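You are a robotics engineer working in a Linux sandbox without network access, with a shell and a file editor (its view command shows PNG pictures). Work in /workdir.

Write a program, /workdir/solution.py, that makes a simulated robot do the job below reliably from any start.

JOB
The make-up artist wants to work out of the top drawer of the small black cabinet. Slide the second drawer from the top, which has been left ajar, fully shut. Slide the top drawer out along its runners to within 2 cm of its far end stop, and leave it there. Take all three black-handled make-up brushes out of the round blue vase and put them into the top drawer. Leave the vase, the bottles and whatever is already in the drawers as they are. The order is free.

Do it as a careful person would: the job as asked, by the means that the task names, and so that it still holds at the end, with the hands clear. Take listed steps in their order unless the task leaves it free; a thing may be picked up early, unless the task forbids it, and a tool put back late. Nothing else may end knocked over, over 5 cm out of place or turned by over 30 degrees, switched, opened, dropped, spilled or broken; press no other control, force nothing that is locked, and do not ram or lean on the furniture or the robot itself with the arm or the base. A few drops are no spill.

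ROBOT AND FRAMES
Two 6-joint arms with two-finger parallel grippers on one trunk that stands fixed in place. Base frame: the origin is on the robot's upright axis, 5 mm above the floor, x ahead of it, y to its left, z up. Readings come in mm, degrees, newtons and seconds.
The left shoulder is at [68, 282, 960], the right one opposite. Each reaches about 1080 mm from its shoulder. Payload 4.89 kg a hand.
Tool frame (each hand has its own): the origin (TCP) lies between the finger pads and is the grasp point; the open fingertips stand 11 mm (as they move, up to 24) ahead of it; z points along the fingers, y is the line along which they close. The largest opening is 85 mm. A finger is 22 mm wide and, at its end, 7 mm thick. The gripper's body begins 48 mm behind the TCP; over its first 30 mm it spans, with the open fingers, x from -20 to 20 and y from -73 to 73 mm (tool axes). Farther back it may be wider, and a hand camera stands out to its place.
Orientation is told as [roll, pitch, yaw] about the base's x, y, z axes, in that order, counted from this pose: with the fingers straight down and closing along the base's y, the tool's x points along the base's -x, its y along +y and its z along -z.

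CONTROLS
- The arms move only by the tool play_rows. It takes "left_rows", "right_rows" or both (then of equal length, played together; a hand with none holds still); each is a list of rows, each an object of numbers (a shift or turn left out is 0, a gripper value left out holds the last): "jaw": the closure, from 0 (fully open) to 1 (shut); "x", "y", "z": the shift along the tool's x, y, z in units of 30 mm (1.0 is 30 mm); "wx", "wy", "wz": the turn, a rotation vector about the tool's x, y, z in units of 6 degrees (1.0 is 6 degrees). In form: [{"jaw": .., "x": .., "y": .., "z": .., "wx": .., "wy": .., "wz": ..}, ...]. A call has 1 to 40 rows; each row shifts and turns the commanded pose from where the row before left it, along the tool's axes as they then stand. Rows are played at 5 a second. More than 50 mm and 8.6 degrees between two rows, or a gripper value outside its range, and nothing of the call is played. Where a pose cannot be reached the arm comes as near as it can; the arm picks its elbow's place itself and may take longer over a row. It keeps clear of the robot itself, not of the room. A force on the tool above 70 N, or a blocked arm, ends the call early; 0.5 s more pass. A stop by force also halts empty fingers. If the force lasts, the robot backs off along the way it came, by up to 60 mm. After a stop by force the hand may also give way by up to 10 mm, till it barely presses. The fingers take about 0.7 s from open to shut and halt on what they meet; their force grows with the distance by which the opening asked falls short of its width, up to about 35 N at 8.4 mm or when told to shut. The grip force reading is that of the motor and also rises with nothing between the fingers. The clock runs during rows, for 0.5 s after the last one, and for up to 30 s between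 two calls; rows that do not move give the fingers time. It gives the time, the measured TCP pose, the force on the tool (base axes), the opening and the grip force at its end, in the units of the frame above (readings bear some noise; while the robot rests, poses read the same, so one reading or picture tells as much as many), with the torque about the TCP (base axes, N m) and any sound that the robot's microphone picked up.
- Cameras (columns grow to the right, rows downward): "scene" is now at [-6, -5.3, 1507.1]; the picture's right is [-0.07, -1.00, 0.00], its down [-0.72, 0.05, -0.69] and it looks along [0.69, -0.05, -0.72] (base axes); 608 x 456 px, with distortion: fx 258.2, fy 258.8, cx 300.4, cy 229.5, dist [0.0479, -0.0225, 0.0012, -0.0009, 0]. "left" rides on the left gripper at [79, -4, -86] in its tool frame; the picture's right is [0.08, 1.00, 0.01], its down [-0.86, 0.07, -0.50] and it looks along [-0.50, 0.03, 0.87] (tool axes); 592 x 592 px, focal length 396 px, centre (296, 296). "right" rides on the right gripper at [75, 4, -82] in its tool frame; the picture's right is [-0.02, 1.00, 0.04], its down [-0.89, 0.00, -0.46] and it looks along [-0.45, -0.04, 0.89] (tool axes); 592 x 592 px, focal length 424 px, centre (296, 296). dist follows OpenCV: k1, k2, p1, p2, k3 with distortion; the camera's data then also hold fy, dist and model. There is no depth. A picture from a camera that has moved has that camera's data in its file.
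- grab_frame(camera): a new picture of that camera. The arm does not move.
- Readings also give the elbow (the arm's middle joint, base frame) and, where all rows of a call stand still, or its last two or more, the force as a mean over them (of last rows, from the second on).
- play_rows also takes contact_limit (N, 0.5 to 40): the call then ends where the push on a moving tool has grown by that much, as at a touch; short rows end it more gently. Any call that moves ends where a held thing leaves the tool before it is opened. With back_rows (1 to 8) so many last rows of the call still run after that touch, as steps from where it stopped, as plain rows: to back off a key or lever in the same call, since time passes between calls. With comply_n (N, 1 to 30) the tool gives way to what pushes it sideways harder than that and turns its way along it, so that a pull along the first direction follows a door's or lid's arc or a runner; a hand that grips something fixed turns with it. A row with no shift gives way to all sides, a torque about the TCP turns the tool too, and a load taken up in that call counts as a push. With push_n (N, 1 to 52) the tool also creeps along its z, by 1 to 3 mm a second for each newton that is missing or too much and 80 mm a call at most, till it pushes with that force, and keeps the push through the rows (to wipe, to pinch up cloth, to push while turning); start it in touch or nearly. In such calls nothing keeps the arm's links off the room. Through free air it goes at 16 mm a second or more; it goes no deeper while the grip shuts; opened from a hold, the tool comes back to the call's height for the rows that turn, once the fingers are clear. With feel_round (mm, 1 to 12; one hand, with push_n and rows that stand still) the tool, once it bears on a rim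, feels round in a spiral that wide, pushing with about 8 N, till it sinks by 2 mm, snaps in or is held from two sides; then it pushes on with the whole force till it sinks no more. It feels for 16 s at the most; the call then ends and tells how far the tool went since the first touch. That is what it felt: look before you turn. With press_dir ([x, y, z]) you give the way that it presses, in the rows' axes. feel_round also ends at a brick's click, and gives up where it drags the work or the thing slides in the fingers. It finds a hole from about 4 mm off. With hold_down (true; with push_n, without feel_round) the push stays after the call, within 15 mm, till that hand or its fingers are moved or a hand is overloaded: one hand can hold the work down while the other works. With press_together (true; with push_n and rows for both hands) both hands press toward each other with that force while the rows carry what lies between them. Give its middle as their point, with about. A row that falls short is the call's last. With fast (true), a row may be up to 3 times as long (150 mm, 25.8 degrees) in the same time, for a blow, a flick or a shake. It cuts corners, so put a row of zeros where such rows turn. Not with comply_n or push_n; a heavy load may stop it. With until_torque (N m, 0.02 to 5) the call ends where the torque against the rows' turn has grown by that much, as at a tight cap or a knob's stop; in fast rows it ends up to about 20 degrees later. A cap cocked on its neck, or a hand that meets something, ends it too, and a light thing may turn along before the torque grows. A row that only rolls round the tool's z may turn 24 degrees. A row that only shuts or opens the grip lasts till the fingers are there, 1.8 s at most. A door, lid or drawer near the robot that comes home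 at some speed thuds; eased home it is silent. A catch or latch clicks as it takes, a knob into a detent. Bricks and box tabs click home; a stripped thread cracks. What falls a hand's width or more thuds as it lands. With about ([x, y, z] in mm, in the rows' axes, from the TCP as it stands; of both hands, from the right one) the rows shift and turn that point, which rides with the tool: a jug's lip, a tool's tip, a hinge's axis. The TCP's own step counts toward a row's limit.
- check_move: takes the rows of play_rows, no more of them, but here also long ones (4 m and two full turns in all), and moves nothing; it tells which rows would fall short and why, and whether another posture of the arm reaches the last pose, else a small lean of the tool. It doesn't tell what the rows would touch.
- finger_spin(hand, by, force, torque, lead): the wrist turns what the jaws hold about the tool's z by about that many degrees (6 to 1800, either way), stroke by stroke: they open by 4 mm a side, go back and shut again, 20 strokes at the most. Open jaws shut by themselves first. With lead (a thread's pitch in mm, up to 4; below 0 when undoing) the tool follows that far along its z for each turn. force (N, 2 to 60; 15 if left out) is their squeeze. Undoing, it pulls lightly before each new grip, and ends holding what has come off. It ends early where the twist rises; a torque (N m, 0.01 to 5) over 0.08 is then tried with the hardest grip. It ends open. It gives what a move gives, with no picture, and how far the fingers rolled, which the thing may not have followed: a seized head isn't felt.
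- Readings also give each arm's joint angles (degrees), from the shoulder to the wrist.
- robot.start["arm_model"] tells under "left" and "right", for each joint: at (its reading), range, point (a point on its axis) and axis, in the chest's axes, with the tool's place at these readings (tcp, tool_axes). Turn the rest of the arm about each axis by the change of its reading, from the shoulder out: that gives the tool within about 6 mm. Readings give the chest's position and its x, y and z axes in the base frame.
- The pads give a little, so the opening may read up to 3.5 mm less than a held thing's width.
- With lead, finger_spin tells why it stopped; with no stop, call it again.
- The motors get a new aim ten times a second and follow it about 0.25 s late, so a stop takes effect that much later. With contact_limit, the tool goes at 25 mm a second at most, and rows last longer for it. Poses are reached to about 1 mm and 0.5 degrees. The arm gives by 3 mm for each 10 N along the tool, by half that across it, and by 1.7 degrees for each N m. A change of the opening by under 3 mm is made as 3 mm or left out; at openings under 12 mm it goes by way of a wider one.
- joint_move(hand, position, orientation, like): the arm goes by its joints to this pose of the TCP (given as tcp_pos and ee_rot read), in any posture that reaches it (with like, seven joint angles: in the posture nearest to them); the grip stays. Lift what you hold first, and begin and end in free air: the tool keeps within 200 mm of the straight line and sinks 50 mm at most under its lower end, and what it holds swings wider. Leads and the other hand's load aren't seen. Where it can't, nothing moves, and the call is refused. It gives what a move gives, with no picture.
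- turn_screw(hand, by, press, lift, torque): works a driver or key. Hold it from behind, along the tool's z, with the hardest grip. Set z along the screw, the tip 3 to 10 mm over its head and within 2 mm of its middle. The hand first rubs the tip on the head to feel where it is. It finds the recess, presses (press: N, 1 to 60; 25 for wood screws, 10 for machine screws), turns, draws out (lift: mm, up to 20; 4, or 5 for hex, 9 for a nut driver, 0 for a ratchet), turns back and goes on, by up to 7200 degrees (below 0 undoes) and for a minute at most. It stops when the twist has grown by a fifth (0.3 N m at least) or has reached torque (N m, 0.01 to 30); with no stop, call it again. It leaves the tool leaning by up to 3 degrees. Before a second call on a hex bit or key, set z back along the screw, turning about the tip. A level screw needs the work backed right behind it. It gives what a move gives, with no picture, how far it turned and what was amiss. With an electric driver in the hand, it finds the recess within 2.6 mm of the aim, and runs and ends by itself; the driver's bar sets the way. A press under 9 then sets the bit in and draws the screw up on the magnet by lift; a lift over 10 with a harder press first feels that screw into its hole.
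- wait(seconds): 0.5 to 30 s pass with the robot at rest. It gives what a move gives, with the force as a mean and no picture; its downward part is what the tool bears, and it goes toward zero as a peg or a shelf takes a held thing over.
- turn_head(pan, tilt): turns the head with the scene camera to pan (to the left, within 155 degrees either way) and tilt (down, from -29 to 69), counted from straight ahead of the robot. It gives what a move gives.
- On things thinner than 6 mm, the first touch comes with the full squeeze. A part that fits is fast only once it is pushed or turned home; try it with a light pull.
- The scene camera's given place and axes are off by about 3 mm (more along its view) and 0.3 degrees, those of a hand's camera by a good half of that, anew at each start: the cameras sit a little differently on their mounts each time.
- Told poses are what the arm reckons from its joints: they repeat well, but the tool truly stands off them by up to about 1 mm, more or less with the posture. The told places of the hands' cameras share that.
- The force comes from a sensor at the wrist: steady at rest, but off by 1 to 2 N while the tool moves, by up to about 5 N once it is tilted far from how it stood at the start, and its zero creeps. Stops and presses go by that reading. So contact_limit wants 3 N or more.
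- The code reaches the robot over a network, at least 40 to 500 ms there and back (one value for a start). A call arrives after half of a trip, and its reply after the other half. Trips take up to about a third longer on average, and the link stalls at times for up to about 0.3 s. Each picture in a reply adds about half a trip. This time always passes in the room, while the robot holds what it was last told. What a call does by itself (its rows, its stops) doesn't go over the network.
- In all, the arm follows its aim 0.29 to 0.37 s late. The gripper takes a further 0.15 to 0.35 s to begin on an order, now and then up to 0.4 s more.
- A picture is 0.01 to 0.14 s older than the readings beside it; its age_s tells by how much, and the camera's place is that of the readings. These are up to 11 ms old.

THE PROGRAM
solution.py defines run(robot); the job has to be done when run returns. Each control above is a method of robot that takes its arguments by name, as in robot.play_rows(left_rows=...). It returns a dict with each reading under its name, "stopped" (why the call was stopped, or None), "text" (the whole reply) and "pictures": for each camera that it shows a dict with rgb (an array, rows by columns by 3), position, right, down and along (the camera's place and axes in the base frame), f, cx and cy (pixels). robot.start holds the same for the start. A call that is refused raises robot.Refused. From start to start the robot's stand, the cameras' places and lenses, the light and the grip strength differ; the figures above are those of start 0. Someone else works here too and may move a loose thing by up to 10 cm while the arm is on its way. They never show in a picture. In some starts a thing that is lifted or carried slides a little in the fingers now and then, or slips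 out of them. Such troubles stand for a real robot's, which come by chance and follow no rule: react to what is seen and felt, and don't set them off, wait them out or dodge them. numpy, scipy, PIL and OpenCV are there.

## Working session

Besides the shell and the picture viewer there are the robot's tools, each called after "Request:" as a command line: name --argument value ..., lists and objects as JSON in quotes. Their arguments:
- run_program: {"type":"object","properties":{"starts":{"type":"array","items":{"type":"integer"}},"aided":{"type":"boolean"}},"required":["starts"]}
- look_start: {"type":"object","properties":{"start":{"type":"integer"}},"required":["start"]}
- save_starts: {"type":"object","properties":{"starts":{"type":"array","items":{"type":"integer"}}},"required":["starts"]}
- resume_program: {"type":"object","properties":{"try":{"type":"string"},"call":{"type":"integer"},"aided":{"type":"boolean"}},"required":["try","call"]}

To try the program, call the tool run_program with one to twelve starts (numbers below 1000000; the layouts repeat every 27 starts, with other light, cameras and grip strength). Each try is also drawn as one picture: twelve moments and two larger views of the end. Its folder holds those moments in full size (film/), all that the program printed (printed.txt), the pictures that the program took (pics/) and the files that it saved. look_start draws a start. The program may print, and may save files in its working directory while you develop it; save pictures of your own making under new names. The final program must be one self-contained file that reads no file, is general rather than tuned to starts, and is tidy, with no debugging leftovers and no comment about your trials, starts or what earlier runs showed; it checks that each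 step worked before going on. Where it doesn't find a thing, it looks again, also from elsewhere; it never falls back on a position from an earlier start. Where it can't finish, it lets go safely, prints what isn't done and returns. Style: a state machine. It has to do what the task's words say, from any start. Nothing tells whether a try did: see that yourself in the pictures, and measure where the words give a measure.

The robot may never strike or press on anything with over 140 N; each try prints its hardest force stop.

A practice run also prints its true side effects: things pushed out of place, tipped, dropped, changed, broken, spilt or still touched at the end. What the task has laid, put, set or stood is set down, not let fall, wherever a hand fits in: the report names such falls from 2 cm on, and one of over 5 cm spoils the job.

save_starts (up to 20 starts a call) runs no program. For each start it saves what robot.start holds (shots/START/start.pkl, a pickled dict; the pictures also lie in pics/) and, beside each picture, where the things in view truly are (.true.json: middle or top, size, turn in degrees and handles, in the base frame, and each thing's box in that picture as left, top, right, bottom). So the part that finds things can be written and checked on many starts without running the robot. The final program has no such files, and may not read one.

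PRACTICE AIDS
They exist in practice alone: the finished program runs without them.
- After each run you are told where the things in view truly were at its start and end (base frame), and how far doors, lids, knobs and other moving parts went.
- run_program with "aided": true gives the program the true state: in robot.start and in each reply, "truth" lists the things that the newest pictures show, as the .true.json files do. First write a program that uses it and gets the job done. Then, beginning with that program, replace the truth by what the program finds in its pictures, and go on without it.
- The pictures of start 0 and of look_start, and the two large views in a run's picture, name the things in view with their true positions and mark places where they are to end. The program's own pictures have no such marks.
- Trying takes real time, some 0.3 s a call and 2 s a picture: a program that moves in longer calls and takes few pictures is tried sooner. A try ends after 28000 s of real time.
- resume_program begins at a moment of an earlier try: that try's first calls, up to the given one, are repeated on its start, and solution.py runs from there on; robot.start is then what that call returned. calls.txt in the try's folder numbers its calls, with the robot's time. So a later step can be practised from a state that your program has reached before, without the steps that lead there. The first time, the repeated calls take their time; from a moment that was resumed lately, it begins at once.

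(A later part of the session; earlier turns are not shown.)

```bash
cd /workdir
for s in 32 39 27 28 29 30 31 33 34 35 37 38; do echo "== $s"; sed -n '3,12p' runs/009_start$s/printed.txt | grep -v ^handle | cut -c1-110 | grep -v "changed by as much\|^slide left"; grep -o "'cotton.*\|'[a-z ]*': (\[[0-9., -]*, [67][0-9.]*\], [^)]*" runs/009_start$s/printed.txt; grep "^pick\|NO PICK\|SETB" runs/009_start$s/printed.txt | sed 's/held.*gap/gap/'; grep "^touch" runs/009_start$s/printed.txt | tr '\n' ' '; echo; done; grep STOP runs/009_start3[29]/printed.txt | cut -c1-140 | grep -v "row [0-9][0-9]\|row [89]"
```

```text
== 32
grip 9.6 [-0.4  0.3  2.5]
slid [127.5   1.2  -0.3] [ 0.5 -4.9  0.5] 9.6 [15.3 -0.8 -1.2] 40.0
grip 9.6 [ 0.7 -1.9 -1.7]
slid [-1.  -0.2 -0.1] [-0.4 -0.   0. ] 9.6 [ 5.4 -1.4 -1.9] 68.2
drawer t 89.5 3 views [([737.0, -6.0, 951.0], -170.0, 9), ([766.0, 19.0, 951.0], 64.0, 9), ([773.0, -19.0, 951
'cotton bud pot': ([884.0, 145.0, 721.0], [77.0, 77.0, 95.0])}
pick right [773. -19. 951.] heading 74 tilt 65 gap [14.81105086] plan s 5.1
pick right [737.  -6. 951.] heading 118 tilt 72 gap [9.99742512] plan s 28.1
pick right [766.  19. 951.] heading -0 tilt 56 gap [15.05195444] plan s 3.2
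touch [ -0.6  -0.5 -34.5] [-0.2 -0.8  1. ] 11.2 touch [ -0.   -0.6 -34.6] [-0.9 -0.3  0.5] 11.2 touch [ -0.1   0.3 -35.6] [-1.  -0.4  0.9] 10.8 
== 39
grip 9.5 [1.3 2.4 1.8]
slid [138.5   0.3   0. ] [ 0.4 -1.   0.3] 9.5 [-2.3  1.   0.7] 44.0
grip 9.5 [0.9 2.6 1.6]
slid [-0.7  0.   0. ] [-0.2  0.   0. ] 9.5 [ 6.8  1.5 -0.7] 71.4
drawer t 94.7 3 views [([744.0, 8.0, 948.0], -179.0, 9), ([777.0, 28.0, 948.0], 49.0, 9), ([778.0, -10.0, 948.
'cotton bud pot': ([897.0, 147.0, 718.0], [73.0, 73.0, 96.0])}
pick right [744.   8. 948.] heading -18 tilt 68 gap [15.53261374] plan s 6.9
pick right [777.  27. 948.] heading -14 tilt 71 gap [11.94667932] plan s 4.9
pick right [778. -10. 948.] heading -48 tilt 51 gap [15.68506117] plan s 5.8
touch [  2.6  -0.7 -36. ] [-0.2 -0.7  0.3] 11.2 touch [  0.4   1.1 -34. ] [-0.5 -0.8  0.2] 10.9 touch [ -0.7  -0.6 -34.7] [-0.2 -0.8 -0.3] 10.9 
== 27
grip 9.8 [1.3 3.5 3.4]
slid [96.7 -0.1 -0.2] [-0.1 -0.3  0.3] 9.8 [-0.5  1.5 -0.6] 50.1
grip 9.8 [-0.7  3.3  3.2]
slid [-2.998e+02 -3.000e-01  2.000e-01] [ 1.  -0.8  0.2] 9.8 [-0.3 -0.2 -0.2] 93.4
drawer t 119.1 3 views [([783.0, -18.0, 938.0], -150.0, 10), ([814.0, 5.0, 938.0], 66.0, 9), ([818.0, -33.0, 9
'cotton bud pot': ([642.0, 128.0, 710.0], [69.0, 69.0, 101.0]), 'comb': ([846.0, 122.0, 472.0], [175.0, 40.0, 4.0])}
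pick right [818. -33. 938.] heading 80 tilt 66 gap [15.67800113] plan s 9.4
pick right [815.   5. 938.] heading -41 tilt 52 gap [9.37768902] plan s 8.7
pick right [784. -19. 938.] heading 105 tilt 62 gap [6.59745403] plan s 2.6
touch [  1.2   1.6 -16.8] [0.6 0.1 1.4] 11.3 touch [  0.2  -1.9 -22.5] [-0.1 -0.5  0. ] 10.9 touch [  2.    0.6 -23.2] [ 0.3 -0.6  1.5] 10.9 
== 28
grip 9.6 [-1.2  3.   5.6]
slid [97.8  0.   0. ] [ 0.1 -0.4  0.4] 9.6 [-1.2  1.4  4.2] 49.4
grip 9.9 [0.9 2.2 4.6]
slid [-2.993e+02  3.000e-01 -2.000e-01] [ 0.4 -0.6  0.4] 9.6 [1.7 3.2 0.4] 91.2
drawer t 116.3 3 views [([800.0, -3.0, 941.0], -174.0, 9), ([832.0, 19.0, 941.0], 66.0, 9), ([835.0, -19.0, 94
'cotton bud pot': ([642.0, 129.0, 707.0], [77.0, 77.0, 88.0])}
pick right [835. -19. 941.] heading 89 tilt 67 gap [15.36911016] plan s 39.9
pick right [800.  -3. 941.] heading 110 tilt 57 gap [8.45036781] plan s 3.6
pick right [831.  19. 941.] heading 1 tilt 56 gap [15.43444501] plan s 2.4
touch [  1.3   0.4 -23.4] [ 0.3 -0.8  1. ] 10.8 touch [  0.5   2.3 -20.8] [ 0.2 -0.8  0. ] 10.8 touch [  0.9  -1.1 -24.5] [ 0.8 -0.9  1.5] 11.2 
== 29
grip 9.9 [1.2 0.4 1.1]
slid [127.8   0.3   0. ] [ 0.7 -0.5  0.6] 9.5 [-3.2 -0.4 -0.4] 38.0
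grip 9.9 [ 2.7 -0.5  1.8]
slid [-2.998e+02 -1.000e-01  0.000e+00] [-0.7 -0.9  0.4] 9.5 [ 1.9  0.5 -0.1] 73.0
drawer t 91.2 3 views [([769.0, -141.0, 950.0], 167.0, 9), ([806.0, -130.0, 950.0], 47.0, 9), ([797.0, -167.0,
'cotton bud pot': ([637.0, 18.0, 717.0], [72.0, 72.0, 89.0])}
pick right [ 797. -167.  950.] heading 51 tilt 65 gap [15.63238561] plan s 6.2
pick right [ 769. -141.  950.] heading 104 tilt 71 gap [11.88547298] plan s 3.2
pick right [ 806. -130.  950.] heading 47 tilt 51 gap [15.98464631] plan s 2.0
touch [  1.    0.6 -23.2] [0.3 0.2 1. ] 10.6 touch [ -1.   -1.8 -24.7] [1.3 0.  0.7] 10.3 touch [ -2.3   0.4 -21.2] [ 0.9  0.4 -0.4] 11.0 
== 30
grip 9.6 [-0.3  0.6  1.1]
slid [139.5  -0.2   0.2] [1.5 0.9 0.2] 9.6 [-3.8 -1.   1.5] 42.4
grip 9.6 [1.  0.7 4.4]
slid [-3.001e+02  2.000e-01 -1.000e-01] [-0.6 -0.6  0.3] 9.6 [1.5 1.4 0.9] 80.8
drawer t 101.6 3 views [([820.0, 1.0, 939.0], 179.0, 9), ([853.0, 19.0, 939.0], 59.0, 9), ([852.0, -19.0, 939.
'cotton bud pot': ([666.0, 147.0, 705.0], [78.0, 78.0, 89.0])}
pick right [852. -19. 939.] heading 73 tilt 66 gap [15.66222135] plan s 10.1
pick right [820.   1. 939.] heading 106 tilt 72 gap [11.95363926] plan s 9.3
pick right [853.  19. 939.] heading 59 tilt 66 gap [15.97299483] plan s 2.3
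touch [  2.2   1.3 -24.3] [-0.7  0.   1. ] 11.2 touch [  0.8  -0.6 -24.2] [-0.3 -1.3  1.6] 10.9 touch [ -1.7  -1.1 -24.1] [-0.2 -0.8  1.4] 11.2 
== 31
grip 9.6 [-1.7 -1.1 11.1]
slid [ 1.393e+02  3.300e+00 -1.000e-01] [  1.3 -12.6   0.4] 10.1 [-0.3 -5.   1.7] 36.9
grip 9.6 [0.7 0.8 4.8]
slid [-2.997e+02  1.000e-01  3.000e-01] [ 0.2 -0.1  0. ] 9.6 [ 1.2 -1.6  2.3] 73.8
drawer t 95.6 3 views [([754.0, 87.0, 934.0], -164.0, 10), ([789.0, 102.0, 934.0], 53.0, 9), ([790.0, 68.0, 93
'cotton bud pot': ([591.0, 203.0, 707.0], [79.0, 79.0, 100.0])}
pick right [790.  68. 934.] heading 86 tilt 65 gap [14.45156892] plan s 7.5
NO PICK
touch [  3.5   1.7 -24.2] [-1.2  0.7 -0.5] 10.8 
== 33
grip 9.6 [1.6 0.1 2.6]
slid [104.5   0.7   0. ] [ 0.4 -0.7  0.3] 9.6 [-0.9  0.   1.2] 37.0
grip 9.6 [2.7 0.9 4.9]
slid [-2.999e+02 -7.000e-01  1.000e-01] [-0.1 -0.7  0.3] 9.6 [ 1.7  0.8 -1. ] 73.8
drawer t 93.7 3 views [([747.0, 18.0, 937.0], -167.0, 9), ([776.0, 44.0, 937.0], 73.0, 9), ([784.0, 7.0, 937.0
'cotton bud pot': ([583.0, 151.0, 705.0], [70.0, 70.0, 92.0]), 'comb': ([778.0, 170.0, 472.0], [175.0, 40.0, 4.0])}
pick right [784.   7. 937.] heading 77 tilt 65 gap [14.79284229] plan s 7.7
pick right [747.  18. 937.] heading 118 tilt 57 gap [9.79384493] plan s 3.9
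pick right [776.  44. 937.] heading 61 tilt 41 gap [15.18811782] plan s 2.5
touch [  1.2   0.7 -24.5] [-1.3 -1.  -0.1] 11.2 touch [  0.5  -1.3 -24.7] [-2.2 -0.6 -0.5] 10.9 touch [ -0.2   1.9 -24.9] [ 2.2 -0.7 -0.4] 11.2 
== 34
grip 9.6 [ 0.1 -0.9  1.9]
slid [113.6   0.2   0. ] [ 0.3 -0.9  0.2] 9.6 [-2.7 -1.9 -0.6] 44.5
grip 9.6 [ 0.7 -2.2 -0.5]
slid [-2.984e+02  1.000e-01  1.500e+00] [ 8.9 -0.2  0.1] 9.6 [-2.5  1.6  0.8] 83.2
drawer t 104.3 3 views [([750.0, -113.0, 935.0], -173.0, 9), ([781.0, -91.0, 935.0], 67.0, 9), ([785.0, -128.0
'cotton bud pot': ([610.0, 44.0, 703.0], [70.0, 70.0, 93.0]), 'comb': ([797.0, 30.0, 469.0], [175.0, 40.0, 4.0])}
pick right [ 785. -128.  935.] heading 71 tilt 65 gap [15.52899973] plan s 10.1
pick right [781. -91. 935.] heading -70 tilt 48 gap [10.85878698] plan s 3.5
pick right [ 750. -113.  935.] heading 101 tilt 59 gap [7.88678318] plan s 4.0
touch [ -0.5  -0.4 -24.3] [ 0.6 -0.3  2.3] 11.2 touch [  0.1  -1.2 -24.5] [1.  0.6 1.7] 10.8 touch [  0.1   0.2 -24.3] [ 0.7 -1.3  1.4] 11.2 
== 35
grip 9.9 [-3.4  1.2  2.9]
slid [106.5  -0.6  -0.3] [-0.2  3.6  0.1] 9.5 [-3.9 -3.7  1.9] 62.7
grip 9.5 [-2.7 -0.1  5.8]
slid [-298.6   -0.4    1. ] [6.2 1.7 0. ] 9.5 [2.  2.4 2.6] 107.5
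drawer t 135.5 3 views [([768.0, -32.0, 950.0], 162.0, 9), ([801.0, -12.0, 950.0], 62.0, 9), ([802.0, -50.0, 9
'cotton bud pot': ([615.0, 113.0, 722.0], [75.0, 75.0, 100.0]), 'comb': ([808.0, 119.0, 485.0], [175.0, 40.0, 4.0])}
pick right [802. -50. 950.] heading 57 tilt 65 gap [15.23050651] plan s 5.2
pick right [769. -32. 950.] heading 107 tilt 54 gap [7.9621164] plan s 4.7
pick right [802. -13. 950.] heading 50 tilt 41 gap [15.18893795] plan s 2.7
touch [  2.4  -0.2 -24.5] [ 0.1 -1.1  0.3] 10.6 touch [ -0.9  -0.2 -24.4] [ 0.  -0.5  0.1] 10.6 touch [  0.4   1.5 -24.5] [1.4 1.6 1.7] 11.0 
== 37
grip 9.6 [ 0.6 -1.3  1.5]
slid [ 1.086e+02  5.000e-01 -1.000e-01] [ 0.8 -0.8  0.3] 9.6 [-3.6 -2.2 -1. ] 39.2
grip 9.6 [ 1.3 -0.3  2.5]
slid [-2.999e+02 -2.000e-01  2.000e-01] [ 0.2 -0.7  0.3] 9.6 [ 1.9 -0.9  2. ] 75.7
drawer t 95.7 3 views [([767.0, -51.0, 940.0], -163.0, 9), ([793.0, -23.0, 940.0], 76.0, 9), ([804.0, -60.0, 9
'cotton bud pot': ([614.0, 109.0, 707.0], [70.0, 70.0, 91.0])}
pick right [767. -51. 940.] heading 64 tilt 66 gap [15.59681699] plan s 4.6
pick right [804. -60. 940.] heading 30 tilt 72 gap [11.91283866] plan s 4.5
pick right [793. -23. 940.] heading 65 tilt 66 gap [16.15941418] plan s 2.2
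touch [ -0.3   1.4 -24.4] [1.5 0.6 2. ] 11.2 touch [ -1.   -0.2 -24. ] [-0.4  0.2  1.2] 10.8 touch [ -0.3  -0.6 -24.2] [0.5 0.1 1.4] 10.8 
== 38
grip 10.0 [ 1.5 -0.2  1.9]
slid [133.    0.3   0.2] [ 0.4 -0.8  0.5] 9.6 [-1.9 -0.1  0.4] 38.9
grip 9.6 [ 0.7 -2.9  1. ]
slid [-2.998e+02 -2.000e-01  0.000e+00] [ 0.3 -0.7  0.3] 9.6 [ 2.1 -1.9 -0.6] 75.3
drawer t 94.5 3 views [([733.0, -131.0, 944.0], 165.0, 9), ([770.0, -121.0, 944.0], 45.0, 9), ([760.0, -158.0,
'cotton bud pot': ([593.0, 31.0, 710.0], [74.0, 74.0, 89.0])}
pick right [ 760. -158.  944.] heading 105 tilt 69 gap [16.03792242] plan s 9.0
pick right [ 733. -131.  943.] heading 92 tilt 72 gap [15.62312505] plan s 3.4
pick right [ 770. -121.  944.] heading 66 tilt 67 gap [16.16767446] plan s 2.3
touch [ -1.5  -0.6 -24.5] [1.3 0.4 2.1] 11.2 touch [  2.4   0.5 -24.6] [ 0.7 -0.1  1. ] 11.2 touch [ -0.9  -1.2 -24.2] [-0.6 -0.1 -0.3] 11.2 
runs/009_start32/printed.txt:   STOP 68.2 stopped in row 2 (left hand): the force on the tool changed by as much as was asked; the commanded
runs/009_start39/printed.txt:   STOP 71.4 stopped in row 2 (left hand): the force on the tool changed by as much as was asked; the commanded
```

```bash
cd /workdir && cat src/1_head.py
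```

```text
"""Shut the second drawer, open the top one and move three brushes into it.

Lengths are in mm, angles in degrees, forces in N.  The cabinet's frame has its
origin in the middle of the shut top drawer's handle, x into the cabinet, z up.
"""
import itertools
from collections import Counter, namedtuple

import cv2
import numpy as np
from scipy import ndimage
from scipy.spatial.transform import Rotation

UP = np.array([0.0, 0.0, 1.0])
FINGERS_DOWN = np.diag([-1.0, 1.0, -1.0])

# The cabinet's build, in its own frame; a box is its ranges in x, y and z.
BAR_HALF_LENGTH = 80
DRAWER_PITCH = 189
DRAWER_TRAVEL = 300
TOP_Z = 101
DRAWER_FLOOR_Z = -101
CARCASS = ((35, 480), (-215, 215), (-800, TOP_Z))
DRAWER_INSIDE = ((66, 448), (-176, 176))
DRAWER_PARTS = (((-6, 35), (-86, 86), (-6, 6)),
                ((35, 54), (-212, 212), (-116, 74)),
                ((54, 66), (-195, 195), (-116, 48)),
                ((54, 460), (-195, -176), (-116, 48)),
                ((54, 460), (176, 195), (-116, 48)))
HEADROOM = 350          # kept free over the top until its bottles have been seen

# Round things as (place along the axis, radius).
BRUSH_COUNT = 3
BRUSH_PROFILE = np.array([(-71, 3.0), (0, 4.7), (38, 5.0), (54, 8.3), (70, 4.5)])
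VASE_PROFILE = np.array([(0, 30), (12, 41.5), (28, 46), (56, 39), (74, 28)])

LINK_RADIUS = 66        # the arm's links, with a margin
PINCH_Z = 17            # where along the tool's z a brush is held
BAR_Z = 12              # where along the tool's z a handle is held
FULL_OPENING = 85
BRUSH_OPENING = 22
RELEASE_OPENING = 30
BAR_OPENING = 34

Pose = namedtuple("Pose", "p R")
Brush = namedtuple("Brush", "centre axis")      # the axis points to the bristles
Solid = namedtuple("Solid", "foot profile")     # an upright round thing


class Setback(Exception):
    """A step did not work."""


# ------------------------------------------------------------------ geometry

def unit(v):
    v = np.asarray(v, float)
    return v / np.linalg.norm(v, axis=-1, keepdims=True)


def length(v):
    return np.linalg.norm(v, axis=-1)


def direction(azimuth, elevation):
    a, e = np.broadcast_arrays(np.radians(azimuth), np.radians(elevation))
    return np.stack([np.cos(a) * np.cos(e), np.sin(a) * np.cos(e), np.sin(e)], -1)


def turn(axis, degrees):
    return Rotation.from_euler(axis, degrees, degrees=True).as_matrix()


def turn_between(a, b):
    """The rotation vector, in a's axes, that turns orientation a into b."""
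    return Rotation.from_matrix(np.swapaxes(a, -1, -2) @ b).as_rotvec()


def tool_axes(heading, tilt, roll=0):
    """Fingers that lean by tilt from straight down toward heading."""
    return turn("z", heading) @ turn("y", -tilt) @ FINGERS_DOWN @ turn("z", roll)


def axes_from(z, y):
    """Right-handed axes with the given z, and y as near as may be to the given one."""
    z = unit(z)
    x = unit(np.cross(y, z))
    return np.stack([x, np.cross(z, x), np.broadcast_to(z, x.shape)], -1)


def lattice(*ranges):
    return np.stack(np.meshgrid(*ranges, indexing="ij"), -1).astype(float)


def shifted(pose, by):
    return Pose(pose.p + by, pose.R)


def backed(pose, by):
    return Pose(pose.p - by * pose.R[..., 2], pose.R)


def placed(pose, points):
    """Points given in a pose's frame (or in each of many), in the base frame."""
    return pose.p[..., None, :] + points @ np.swapaxes(pose.R, -1, -2)


def steps(start, waypoints, step=30.0, swing=6.0):
    """The poses along straight legs from start through the waypoints."""
    poses = []
    for a, b in zip([start, *waypoints], waypoints):
        w = turn_between(a.R, b.R)
        n = int(max(length(b.p - a.p) / step, np.degrees(length(w)) / swing)) + 1
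        poses += [Pose(a.p + (b.p - a.p) * t, a.R @ cv2.Rodrigues(w * t)[0])
                  for t in np.arange(1, n + 1) / n]
    return poses


def stacked(poses):
    return Pose(np.array([pose.p for pose in poses]), np.array([pose.R for pose in poses]))


def brush_points(brush, along=np.linspace(-68, 66, 12)):
    return brush.centre + np.multiply.outer(along, brush.axis)


def bottle_profile(radius, height):
    cap = 0.62 * radius
    return np.array([(0, radius), (height - 44, radius), (height - 24, cap), (height, cap)])


def hand_boxes(opening):
    """The gripper as boxes in the tool's frame: (fingers and palm, what is behind them)."""
    h = opening / 2
    tip = 24 - 13 * (opening / FULL_OPENING) ** 2.5
    finger = [((-11, 11), (h, h + 7), (tip - 38, tip)),
              ((-7, 7), (h + 7, h + 13), (tip - 38, tip - 6)),
              ((-14, 14), (h - 1, h + 29), (tip - 52, tip - 40))]
    for t in np.linspace(0, 1, 5):
        y, z = (1 - t) * (h + 31) + t * 68, (1 - t) * (tip - 45) - t * 71
        finger.append(((-13, 13), (y - 12, y), (z - 10, z)))
        y, z = (1 - t) * h + t * 8, (1 - t) * (tip - 56) - t * 75
        finger.append(((-19, 19), (y, y + 12), (z - 10, z)))
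    front = finger + [(x, (-y[1], -y[0]), z) for x, y, z in finger]
    front.append(((-16, 16), (-30, 30), (-85, -48)))
    return front, [((-54, -36), (-18, 18), (-120, -82)), ((62, 104), (-26, 26), (-118, -80))]


def hand_points(opening):
    """Points on the surface of gripper, camera and wrist, in the tool's frame."""
    front, back = hand_boxes(opening)
    parts = []
    for box, pitch in [(box, 14) for box in front] + [(box, 22) for box in back]:
        ticks = [np.linspace(a, b, int(np.ceil((b - a) / pitch)) + 1) for a, b in box]
        parts.append(lattice(*ticks).reshape(-1, 3))
    ring = 39 * direction(np.arange(0, 360, 30), 0)
    return np.vstack(parts + [ring + z * UP for z in range(-202, -100, 20)])


class Cabinet:
    """Where the cabinet stands and how far its two upper drawers are out."""

    def __init__(self, origin, yaw, out):
        self.origin, self.yaw, self.out = np.array(origin, float), yaw, list(out)

    @property
    def axes(self):
        return turn("z", self.yaw)

    @property
    def top_z(self):
        return self.origin[2] + TOP_Z

    @property
    def floor_z(self):
        return self.origin[2] + DRAWER_FLOOR_Z

    def to_base(self, points):
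        return self.origin + np.asarray(points, float) @ self.axes.T

    def to_local(self, points):
        return (points - self.origin) @ self.axes

    def drawer_shift(self, level):
        return np.array([-self.out[level], 0, -DRAWER_PITCH * level])

    def handle(self, level):
        return self.to_base(self.drawer_shift(level))

    def boxes(self):
        return [np.array(CARCASS)] + [np.array(part) + self.drawer_shift(level)[:, None]
                                      for level in (0, 1) for part in DRAWER_PARTS]

    def in_top_drawer(self, point):
        x, y, z = self.to_local(point) - self.drawer_shift(0)
        return (DRAWER_INSIDE[0][0] < x < DRAWER_INSIDE[0][1]
                and abs(y) < DRAWER_INSIDE[1][1] and DRAWER_FLOOR_Z - 10 < z < 30)


def solid_distance(solid, points):
    """How far points are from an upright round thing; below 0 inside it."""
    r = np.hypot(points[..., 0] - solid.foot[0], points[..., 1] - solid.foot[1])
    z = points[..., 2] - solid.foot[2]
    outline = np.vstack([solid.profile, (solid.profile[-1, 0], 0)])
    gap = np.full(r.shape, np.inf)
    for (z0, r0), (dz, dr) in zip(outline, np.diff(outline, axis=0)):
        t = np.clip(((z - z0) * dz + (r - r0) * dr) / (dz * dz + dr * dr), 0, 1)
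        gap = np.minimum(gap, np.hypot(z - z0 - t * dz, r - r0 - t * dr))
    return np.where(r < np.interp(z, *solid.profile.T, left=0, right=0), -gap, gap)


def brush_distance(brush, points):
    offset = points - brush.centre
    s = np.clip(offset @ brush.axis, -68, 66)
    return length(offset - s[..., None] * brush.axis) - np.interp(s, *BRUSH_PROFILE.T)


class Obstacles:
    """Everything that hand and arm have to keep off."""

    def __init__(self, cabinet, solids=(), brushes=(), boxes=()):
        self.cabinet, self.solids, self.brushes = cabinet, list(solids), list(brushes)
        self.boxes = cabinet.boxes() + [np.array(box) for box in boxes]

    def distance(self, points):
        local = np.moveaxis(self.cabinet.to_local(points), -1, 0).astype(np.float32, order="C")
        gap = np.full(points.shape[:-1], np.inf)
        for box in self.boxes:
            out = np.array([np.maximum(float(a) - v, v - float(b)) for v, (a, b) in zip(local, box)])
            gap = np.minimum(gap, np.sqrt((np.maximum(out, 0) ** 2).sum(0)) + np.minimum(out.max(0), 0))
        for solid in self.solids:
            gap = np.minimum(gap, solid_distance(solid, points))
        for brush in self.brushes:
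            gap = np.minimum(gap, brush_distance(brush, points))
        return gap

    def clearance(self, poses, points):
        """The least distance of points that ride with the tool, at each of the poses."""
        return np.concatenate([
            self.distance(placed(Pose(poses.p[i:i + 100], poses.R[i:i + 100]), points)).min(-1)
            for i in range(0, len(poses.p), 100)])
```

```bash
cd /workdir && cat src/3_arm.py
```

```text
# ----------------------------------------------------------------- the robot

class Rig:
    """The robot together with its newest readings."""

    def __init__(self, robot):
        self.robot, self.readings = robot, dict(robot.start)

    def call(self, control, **arguments):
        try:
            reply = getattr(self.robot, control)(**arguments)
        except self.robot.Refused as refusal:
            raise Setback(f"{control} was refused: {refusal}") from refusal
        self.readings.update(reply)
        return reply

    def picture(self, camera):
        return self.call("grab_frame", camera=camera)["pictures"][camera]


class Arm:
    """One arm: its readings, its kinematics, and moves along straight legs."""

    def __init__(self, rig, side):
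        self.rig, self.side = rig, side
        self.sign = 1 if side == "left" else -1
        model = rig.readings["arm_model"][side]
        chest, axes = np.array(rig.readings["chest position"]), np.array(rig.readings["chest axes"])
        self.used = length(np.array(model["axis"])) > 0.5
        self.zero, self.limits = np.array(model["at"])[self.used], np.array(model["range"])[self.used]
        self.pivots = chest + np.array(model["point"])[self.used] @ axes
        self.hinges = unit(np.array(model["axis"])[self.used] @ axes)
        self.tool = Pose(chest + np.array(model["tcp"]) @ axes, (np.array(model["tool_axes"]) @ axes).T)
        picture, (p, R) = rig.picture(side), self.pose
        self.camera = Pose(R.T @ (picture["position"] - p),
                           R.T @ axes_from(picture["along"], picture["down"]))

    def reading(self, name):
        return np.array(self.rig.readings[f"{self.side}_{name}"], float)

    @property
    def pose(self):
        return Pose(self.reading("tcp_pos"), turn("xyz", self.reading("ee_rot")) @ FINGERS_DOWN)

    @property
    def joints(self):
        return self.reading("joint angles")[self.used]

    @property
    def opening(self):
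        return float(self.reading("opening"))

    @property
    def rest(self):
        return Pose(np.array([400.0, self.sign * 440.0, 1150.0]), FINGERS_DOWN)

    def forward(self, joints):
        """Tool poses, joint places and joint axes for rows of joint angles."""
        R, t = np.tile(np.eye(3), (len(joints), 1, 1)), np.zeros((len(joints), 3))
        vectors = np.radians(joints - self.zero)[..., None] * self.hinges
        turns = Rotation.from_rotvec(vectors.reshape(-1, 3)).as_matrix().reshape(-1, 6, 3, 3)
        places, axes = [], []
        for i, (pivot, hinge) in enumerate(zip(self.pivots, self.hinges)):
            places.append(R @ pivot + t)
            axes.append(R @ hinge)
            R = R @ turns[:, i]
            t = places[-1] - R @ pivot
        return Pose(R @ self.tool.p + t, R @ self.tool.R), np.stack(places, 1), np.stack(axes, 1)

    def solve(self, joints, goals, rounds):
        """Joint angles near the given ones for the goals, and which of them are sound."""
        for _ in range(rounds):
            tool, places, axes = self.forward(joints)
            twist = Rotation.from_matrix(goals.R @ np.swapaxes(tool.R, 1, 2)).as_rotvec()
            error = np.hstack([(goals.p - tool.p) / 300, twist])
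            jacobian = np.dstack([np.cross(axes, tool.p[:, None] - places) / 300, axes])
            normal = jacobian @ np.swapaxes(jacobian, 1, 2) + 1e-3 * np.eye(6)
            change = np.linalg.solve(normal, jacobian @ error[..., None])[..., 0]
            joints = joints + np.degrees(np.clip(change, -0.3, 0.3))
        within = ((joints > self.limits[:, 0] + 3) & (joints < self.limits[:, 1] - 3)).all(1)
        bent = (joints[:, 2] > 14) & (np.abs(np.sin(np.radians(joints[:, 4]))) > 0.25)
        return joints, within & bent & (length(error) < 0.02)

    def reaches(self, goals):
        """Which of many poses the arm can take without changing its posture."""
        start, joints = self.pose, np.tile(self.joints, (len(goals.p), 1))
        w = turn_between(start.R, goals.R)
        for t in np.linspace(0.05, 1, 20):
            on_way = Pose(start.p + t * (goals.p - start.p),
                          start.R @ Rotation.from_rotvec(t * w).as_matrix())
            joints, _ = self.solve(joints, on_way, 1)
        return self.solve(joints, goals, 5)[1]

    def rows(self, waypoints, step, swing):
        poses = [self.pose] + steps(self.pose, waypoints, step, swing)
        moves = [np.r_[a.R.T @ (b.p - a.p) / 30, np.degrees(turn_between(a.R, b.R)) / 6]
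                 for a, b in zip(poses, poses[1:])]
        return [dict(zip(("x", "y", "z", "wx", "wy", "wz"), move.tolist())) for move in moves]

    def can_follow(self, waypoints, obstacles):
        """Whether the joints allow these legs, with the links clear of room and robot."""
        track = [self.joints[None]]
        for pose in steps(self.pose, waypoints):
            angles, sound = self.solve(track[-1], pose, 3)
            if not sound[0]:
                return False
            track.append(angles)
        tool, places, _ = self.forward(np.vstack(track[1:]))
        chain = [places[:, 2], places[:, 3], places[:, 4], places[:, 5] - 100 * tool.R[..., 2]]
        links = np.concatenate([np.linspace(a, b, 8) for a, b in zip(chain, chain[1:])])
        if obstacles and obstacles.distance(links).min() < LINK_RADIUS:
            return False
        for scale in (2, 3, 5, 9):
            rows = self.rows(waypoints, 15 * scale, 4 * scale)
            if len(rows) <= 40:
                break
        return "fall short" not in self.rig.call("check_move", **{f"{self.side}_rows": rows})["text"]

    def route(self, goal, obstacles, points, after=()):
        """Waypoints, following on from after, that take the tool's points clear to the goal."""
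        start = after[-1] if after else self.pose
        options = [[goal]]
        for height in max(start.p[2], goal.p[2]) + np.array([0, 40, 80, 130, 190]):
            first, last = (shifted(pose, (height - pose.p[2]) * UP) for pose in (start, goal))
            hub = Pose(np.array([480.0, (start.p[1] + goal.p[1]) / 2, height]), tool_axes(0, 25))
            options += [[first, last, goal], [first, Pose(last.p, start.R), last, goal],
                        [first, Pose(first.p, goal.R), last, goal], [first, hub, last, goal]]
        if obstacles:
            need = min(22, obstacles.clearance(stacked([start, goal]), points).min() - 1.5)
            options = (way for way in options
                       if obstacles.clearance(stacked(steps(start, way, 15, 4)), points).min() > need)
        for way in itertools.islice(options, 8):
            if self.can_follow([*after, *way], obstacles):
                return way
        return None

    def play(self, waypoints, step=36.0, swing=7.5, **options):
        """Follow the legs; returns why the arm was stopped, or None."""
        rows = self.rows(waypoints, step, swing)
        for i in range(0, len(rows), 40):
            stopped = self.rig.call("play_rows", **{f"{self.side}_rows": rows[i:i + 40]}, **options)["stopped"]
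            if stopped:
                return stopped
        return None

    def follow(self, waypoints, step=36.0, swing=7.5):
        """Follow the legs through free air and make sure that the hand arrives."""
        stopped = self.play(waypoints, step, swing)
        goal, now = waypoints[-1], self.pose
        if stopped or length(now.p - goal.p) > 12 or np.degrees(length(turn_between(now.R, goal.R))) > 4:
            raise Setback(f"the {self.side} hand did not arrive: {stopped or 'it fell short'}")

    def travel(self, goal, obstacles):
        if length(self.pose.p - goal.p) < 8 and length(turn_between(self.pose.R, goal.R)) < 0.03:
            return
        waypoints = self.route(goal, obstacles, hand_points(self.opening))
        if waypoints is None:
            raise Setback(f"the {self.side} hand has no clear way")
        self.follow(waypoints)

    def grip(self, opening):
        self.rig.call("play_rows", **{f"{self.side}_rows": [{"jaw": 1 - opening / FULL_OPENING}]})

    def look(self):
        self.rig.call("wait", seconds=0.5)
        fingers = [placed(self.pose, lattice(*box).reshape(-1, 3)) for box in hand_boxes(self.opening)[0]]
        return View(self.rig.picture(self.side), fingers)

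    def look_from(self, eye, target, obstacles):
        """A view of target, clear of the fingers, with the camera at eye; None if it can't get there."""
        sight = axes_from(self.camera.R @ (0, -0.25, 1), (0, 1, 0))
        R = axes_from(target - eye, np.cross(UP, target - eye)) @ turn("z", np.arange(-180, 180, 20)) @ sight.T
        poses, points = Pose(eye - R @ self.camera.p, R), hand_points(self.opening)
        usable = self.reaches(poses)
        if obstacles:
            usable &= obstacles.clearance(poses, points) > 25
        effort = length(turn_between(self.pose.R, R)) + length(turn_between(FINGERS_DOWN, R))
        for i in [i for i in np.argsort(effort) if usable[i]][:12:3]:
            waypoints = self.route(Pose(poses.p[i], R[i]), obstacles, points)
            if waypoints:
                self.follow(waypoints)
                return self.look()
        return None


# ------------------------------------------------------------------ planning

Pick = namedtuple("Pick", "arm brush way grasp lift")
STANDOFF = 70


def held_as(brush, pose):
    """A brush in the frame of the tool at that pose."""
    return Brush(pose.R.T @ (brush.centre - pose.p), pose.R.T @ brush.axis)


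def grasp_options(brush, obstacles):
    """Pinches of the brush's ferrule that touch nothing else, as (merit, pose)."""
    across = axes_from(brush.axis, np.cross(UP, brush.axis) + (0, 1e-3, 0))
    poses, merits = [], []
    for around, slant, along in itertools.product(range(0, 360, 10), (42, 50, 60, 75, 90), (22, 27)):
        R = across @ tool_axes(around, slant)
        if R[2, 2] < -0.25:
            poses.append(backed(Pose(brush.centre + along * brush.axis, R), PINCH_Z))
            merits.append(0.06 * min(slant, 65) - 0.2 * along)
    poses, points = stacked(poses), hand_points(BRUSH_OPENING)
    gaps = np.min([obstacles.clearance(backed(poses, by), points) for by in (0, 20, 45, STANDOFF)], 0)
    merits = np.array(merits) + np.minimum(gaps, 12 + 0.2 * (gaps - 12))
    return [(merits[i], Pose(poses.p[i], poses.R[i])) for i in np.flatnonzero(gaps > 0)]


def laying_options(held, cabinet, obstacles):
    """Poses, the roomiest first, that hold the brush level just over the top drawer's floor."""
    side = np.sign(held.axis[0])
    headings = cabinet.yaw + np.arange(0, 360, 15)
    level = axes_from(direction(headings, 4), side * direction(headings - 90, 0))
    R = level @ axes_from(held.axis, (0, 1, 0)).T
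    spots = lattice(np.arange(100, 330, 15) - cabinet.out[0], np.arange(-120, 121, 20), [0]).reshape(-1, 3)
    points = np.vstack([hand_points(RELEASE_OPENING), brush_points(held)])
    p = cabinet.to_base(spots)[:, None] - R @ held.centre
    p[..., 2] = cabinet.floor_z - (points @ R[0].T)[:, 2].min()
    poses = Pose(p.reshape(-1, 3), np.tile(R, (len(spots), 1, 1)))
    rough = np.flatnonzero(obstacles.clearance(poses, np.vstack([points[::12], brush_points(held)])) > 8)
    if not len(rough):
        return Pose(poses.p[rough], poses.R[rough])
    gaps = obstacles.clearance(Pose(poses.p[rough], poses.R[rough]), points)
    best = rough[[i for i in np.argsort(-gaps) if gaps[i] > 8]]
    return Pose(poses.p[best], poses.R[best])


def plan_carry(arm, held, cabinet, obstacles, after=()):
    """Waypoints that bring the held brush to just over a free place in the top drawer."""
    options = laying_options(held, cabinet, obstacles)
    if not len(options.p):
        return None
    points = np.vstack([hand_points(10), brush_points(held)])
    start = after[-1] if after else arm.pose
    natural = length(turn_between(start.R, options.R)) < np.radians(135)
    for i in np.flatnonzero(arm.reaches(options) & natural)[:40:5]:
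        over = Pose(options.p[i] + 25 * UP, options.R[i])
        waypoints = arm.route(over, obstacles, points, after)
        if waypoints:
            return waypoints
    return None


def plan_pick(arms, brushes, vase, cabinet, obstacles_without):
    """The roomiest grasp of any of the brushes that one of the arms can see through."""
    options = [(merit, brush, pose) for brush in brushes
               for merit, pose in grasp_options(brush, obstacles_without(brush))]
    if not options:
        return None
    poses = stacked([pose for _, _, pose in options])
    ranked = [(options[i][0] - 2 * rank, arm, *options[i][1:]) for rank, arm in enumerate(arms)
              for i in np.flatnonzero(arm.reaches(poses) & arm.reaches(shifted(poses, 130 * UP)))]
    for _, arm, brush, grasp in sorted(ranked, key=lambda option: -option[0])[:40]:
        obstacles, held = obstacles_without(brush), held_as(brush, grasp)
        lift = shifted(grasp, 95 * UP)
        way = arm.route(backed(grasp, STANDOFF), obstacles_without(None), hand_points(BRUSH_OPENING))
        if way and plan_carry(arm, held, cabinet, obstacles, [*way, grasp, lift]):
            return Pick(arm, brush, way, grasp, lift)
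    return None


def plan_slide(arms, cabinet, level, to, obstacles):
    """An arm, its way and a grasp of a drawer's handle with which it can slide the drawer that far."""
    stroke = cabinet.axes[:, 0] * (cabinet.out[level] - to)
    for tilt, lean in ((45, 0), (38, 0), (42, 15), (42, -15), (30, 0), (55, 0)):
        for arm in arms:
            R = tool_axes(cabinet.yaw, tilt, 90 * arm.sign) @ turn("y", lean)
            grasp = backed(Pose(cabinet.handle(level), R), BAR_Z)
            end = shifted(grasp, stroke)
            way = arm.route(backed(grasp, 35), obstacles, hand_points(BAR_OPENING))
            if way and arm.can_follow([*way, grasp, end, backed(end, 25)], None):
                return arm, way, grasp
    raise Setback("no arm can slide the drawer")
```

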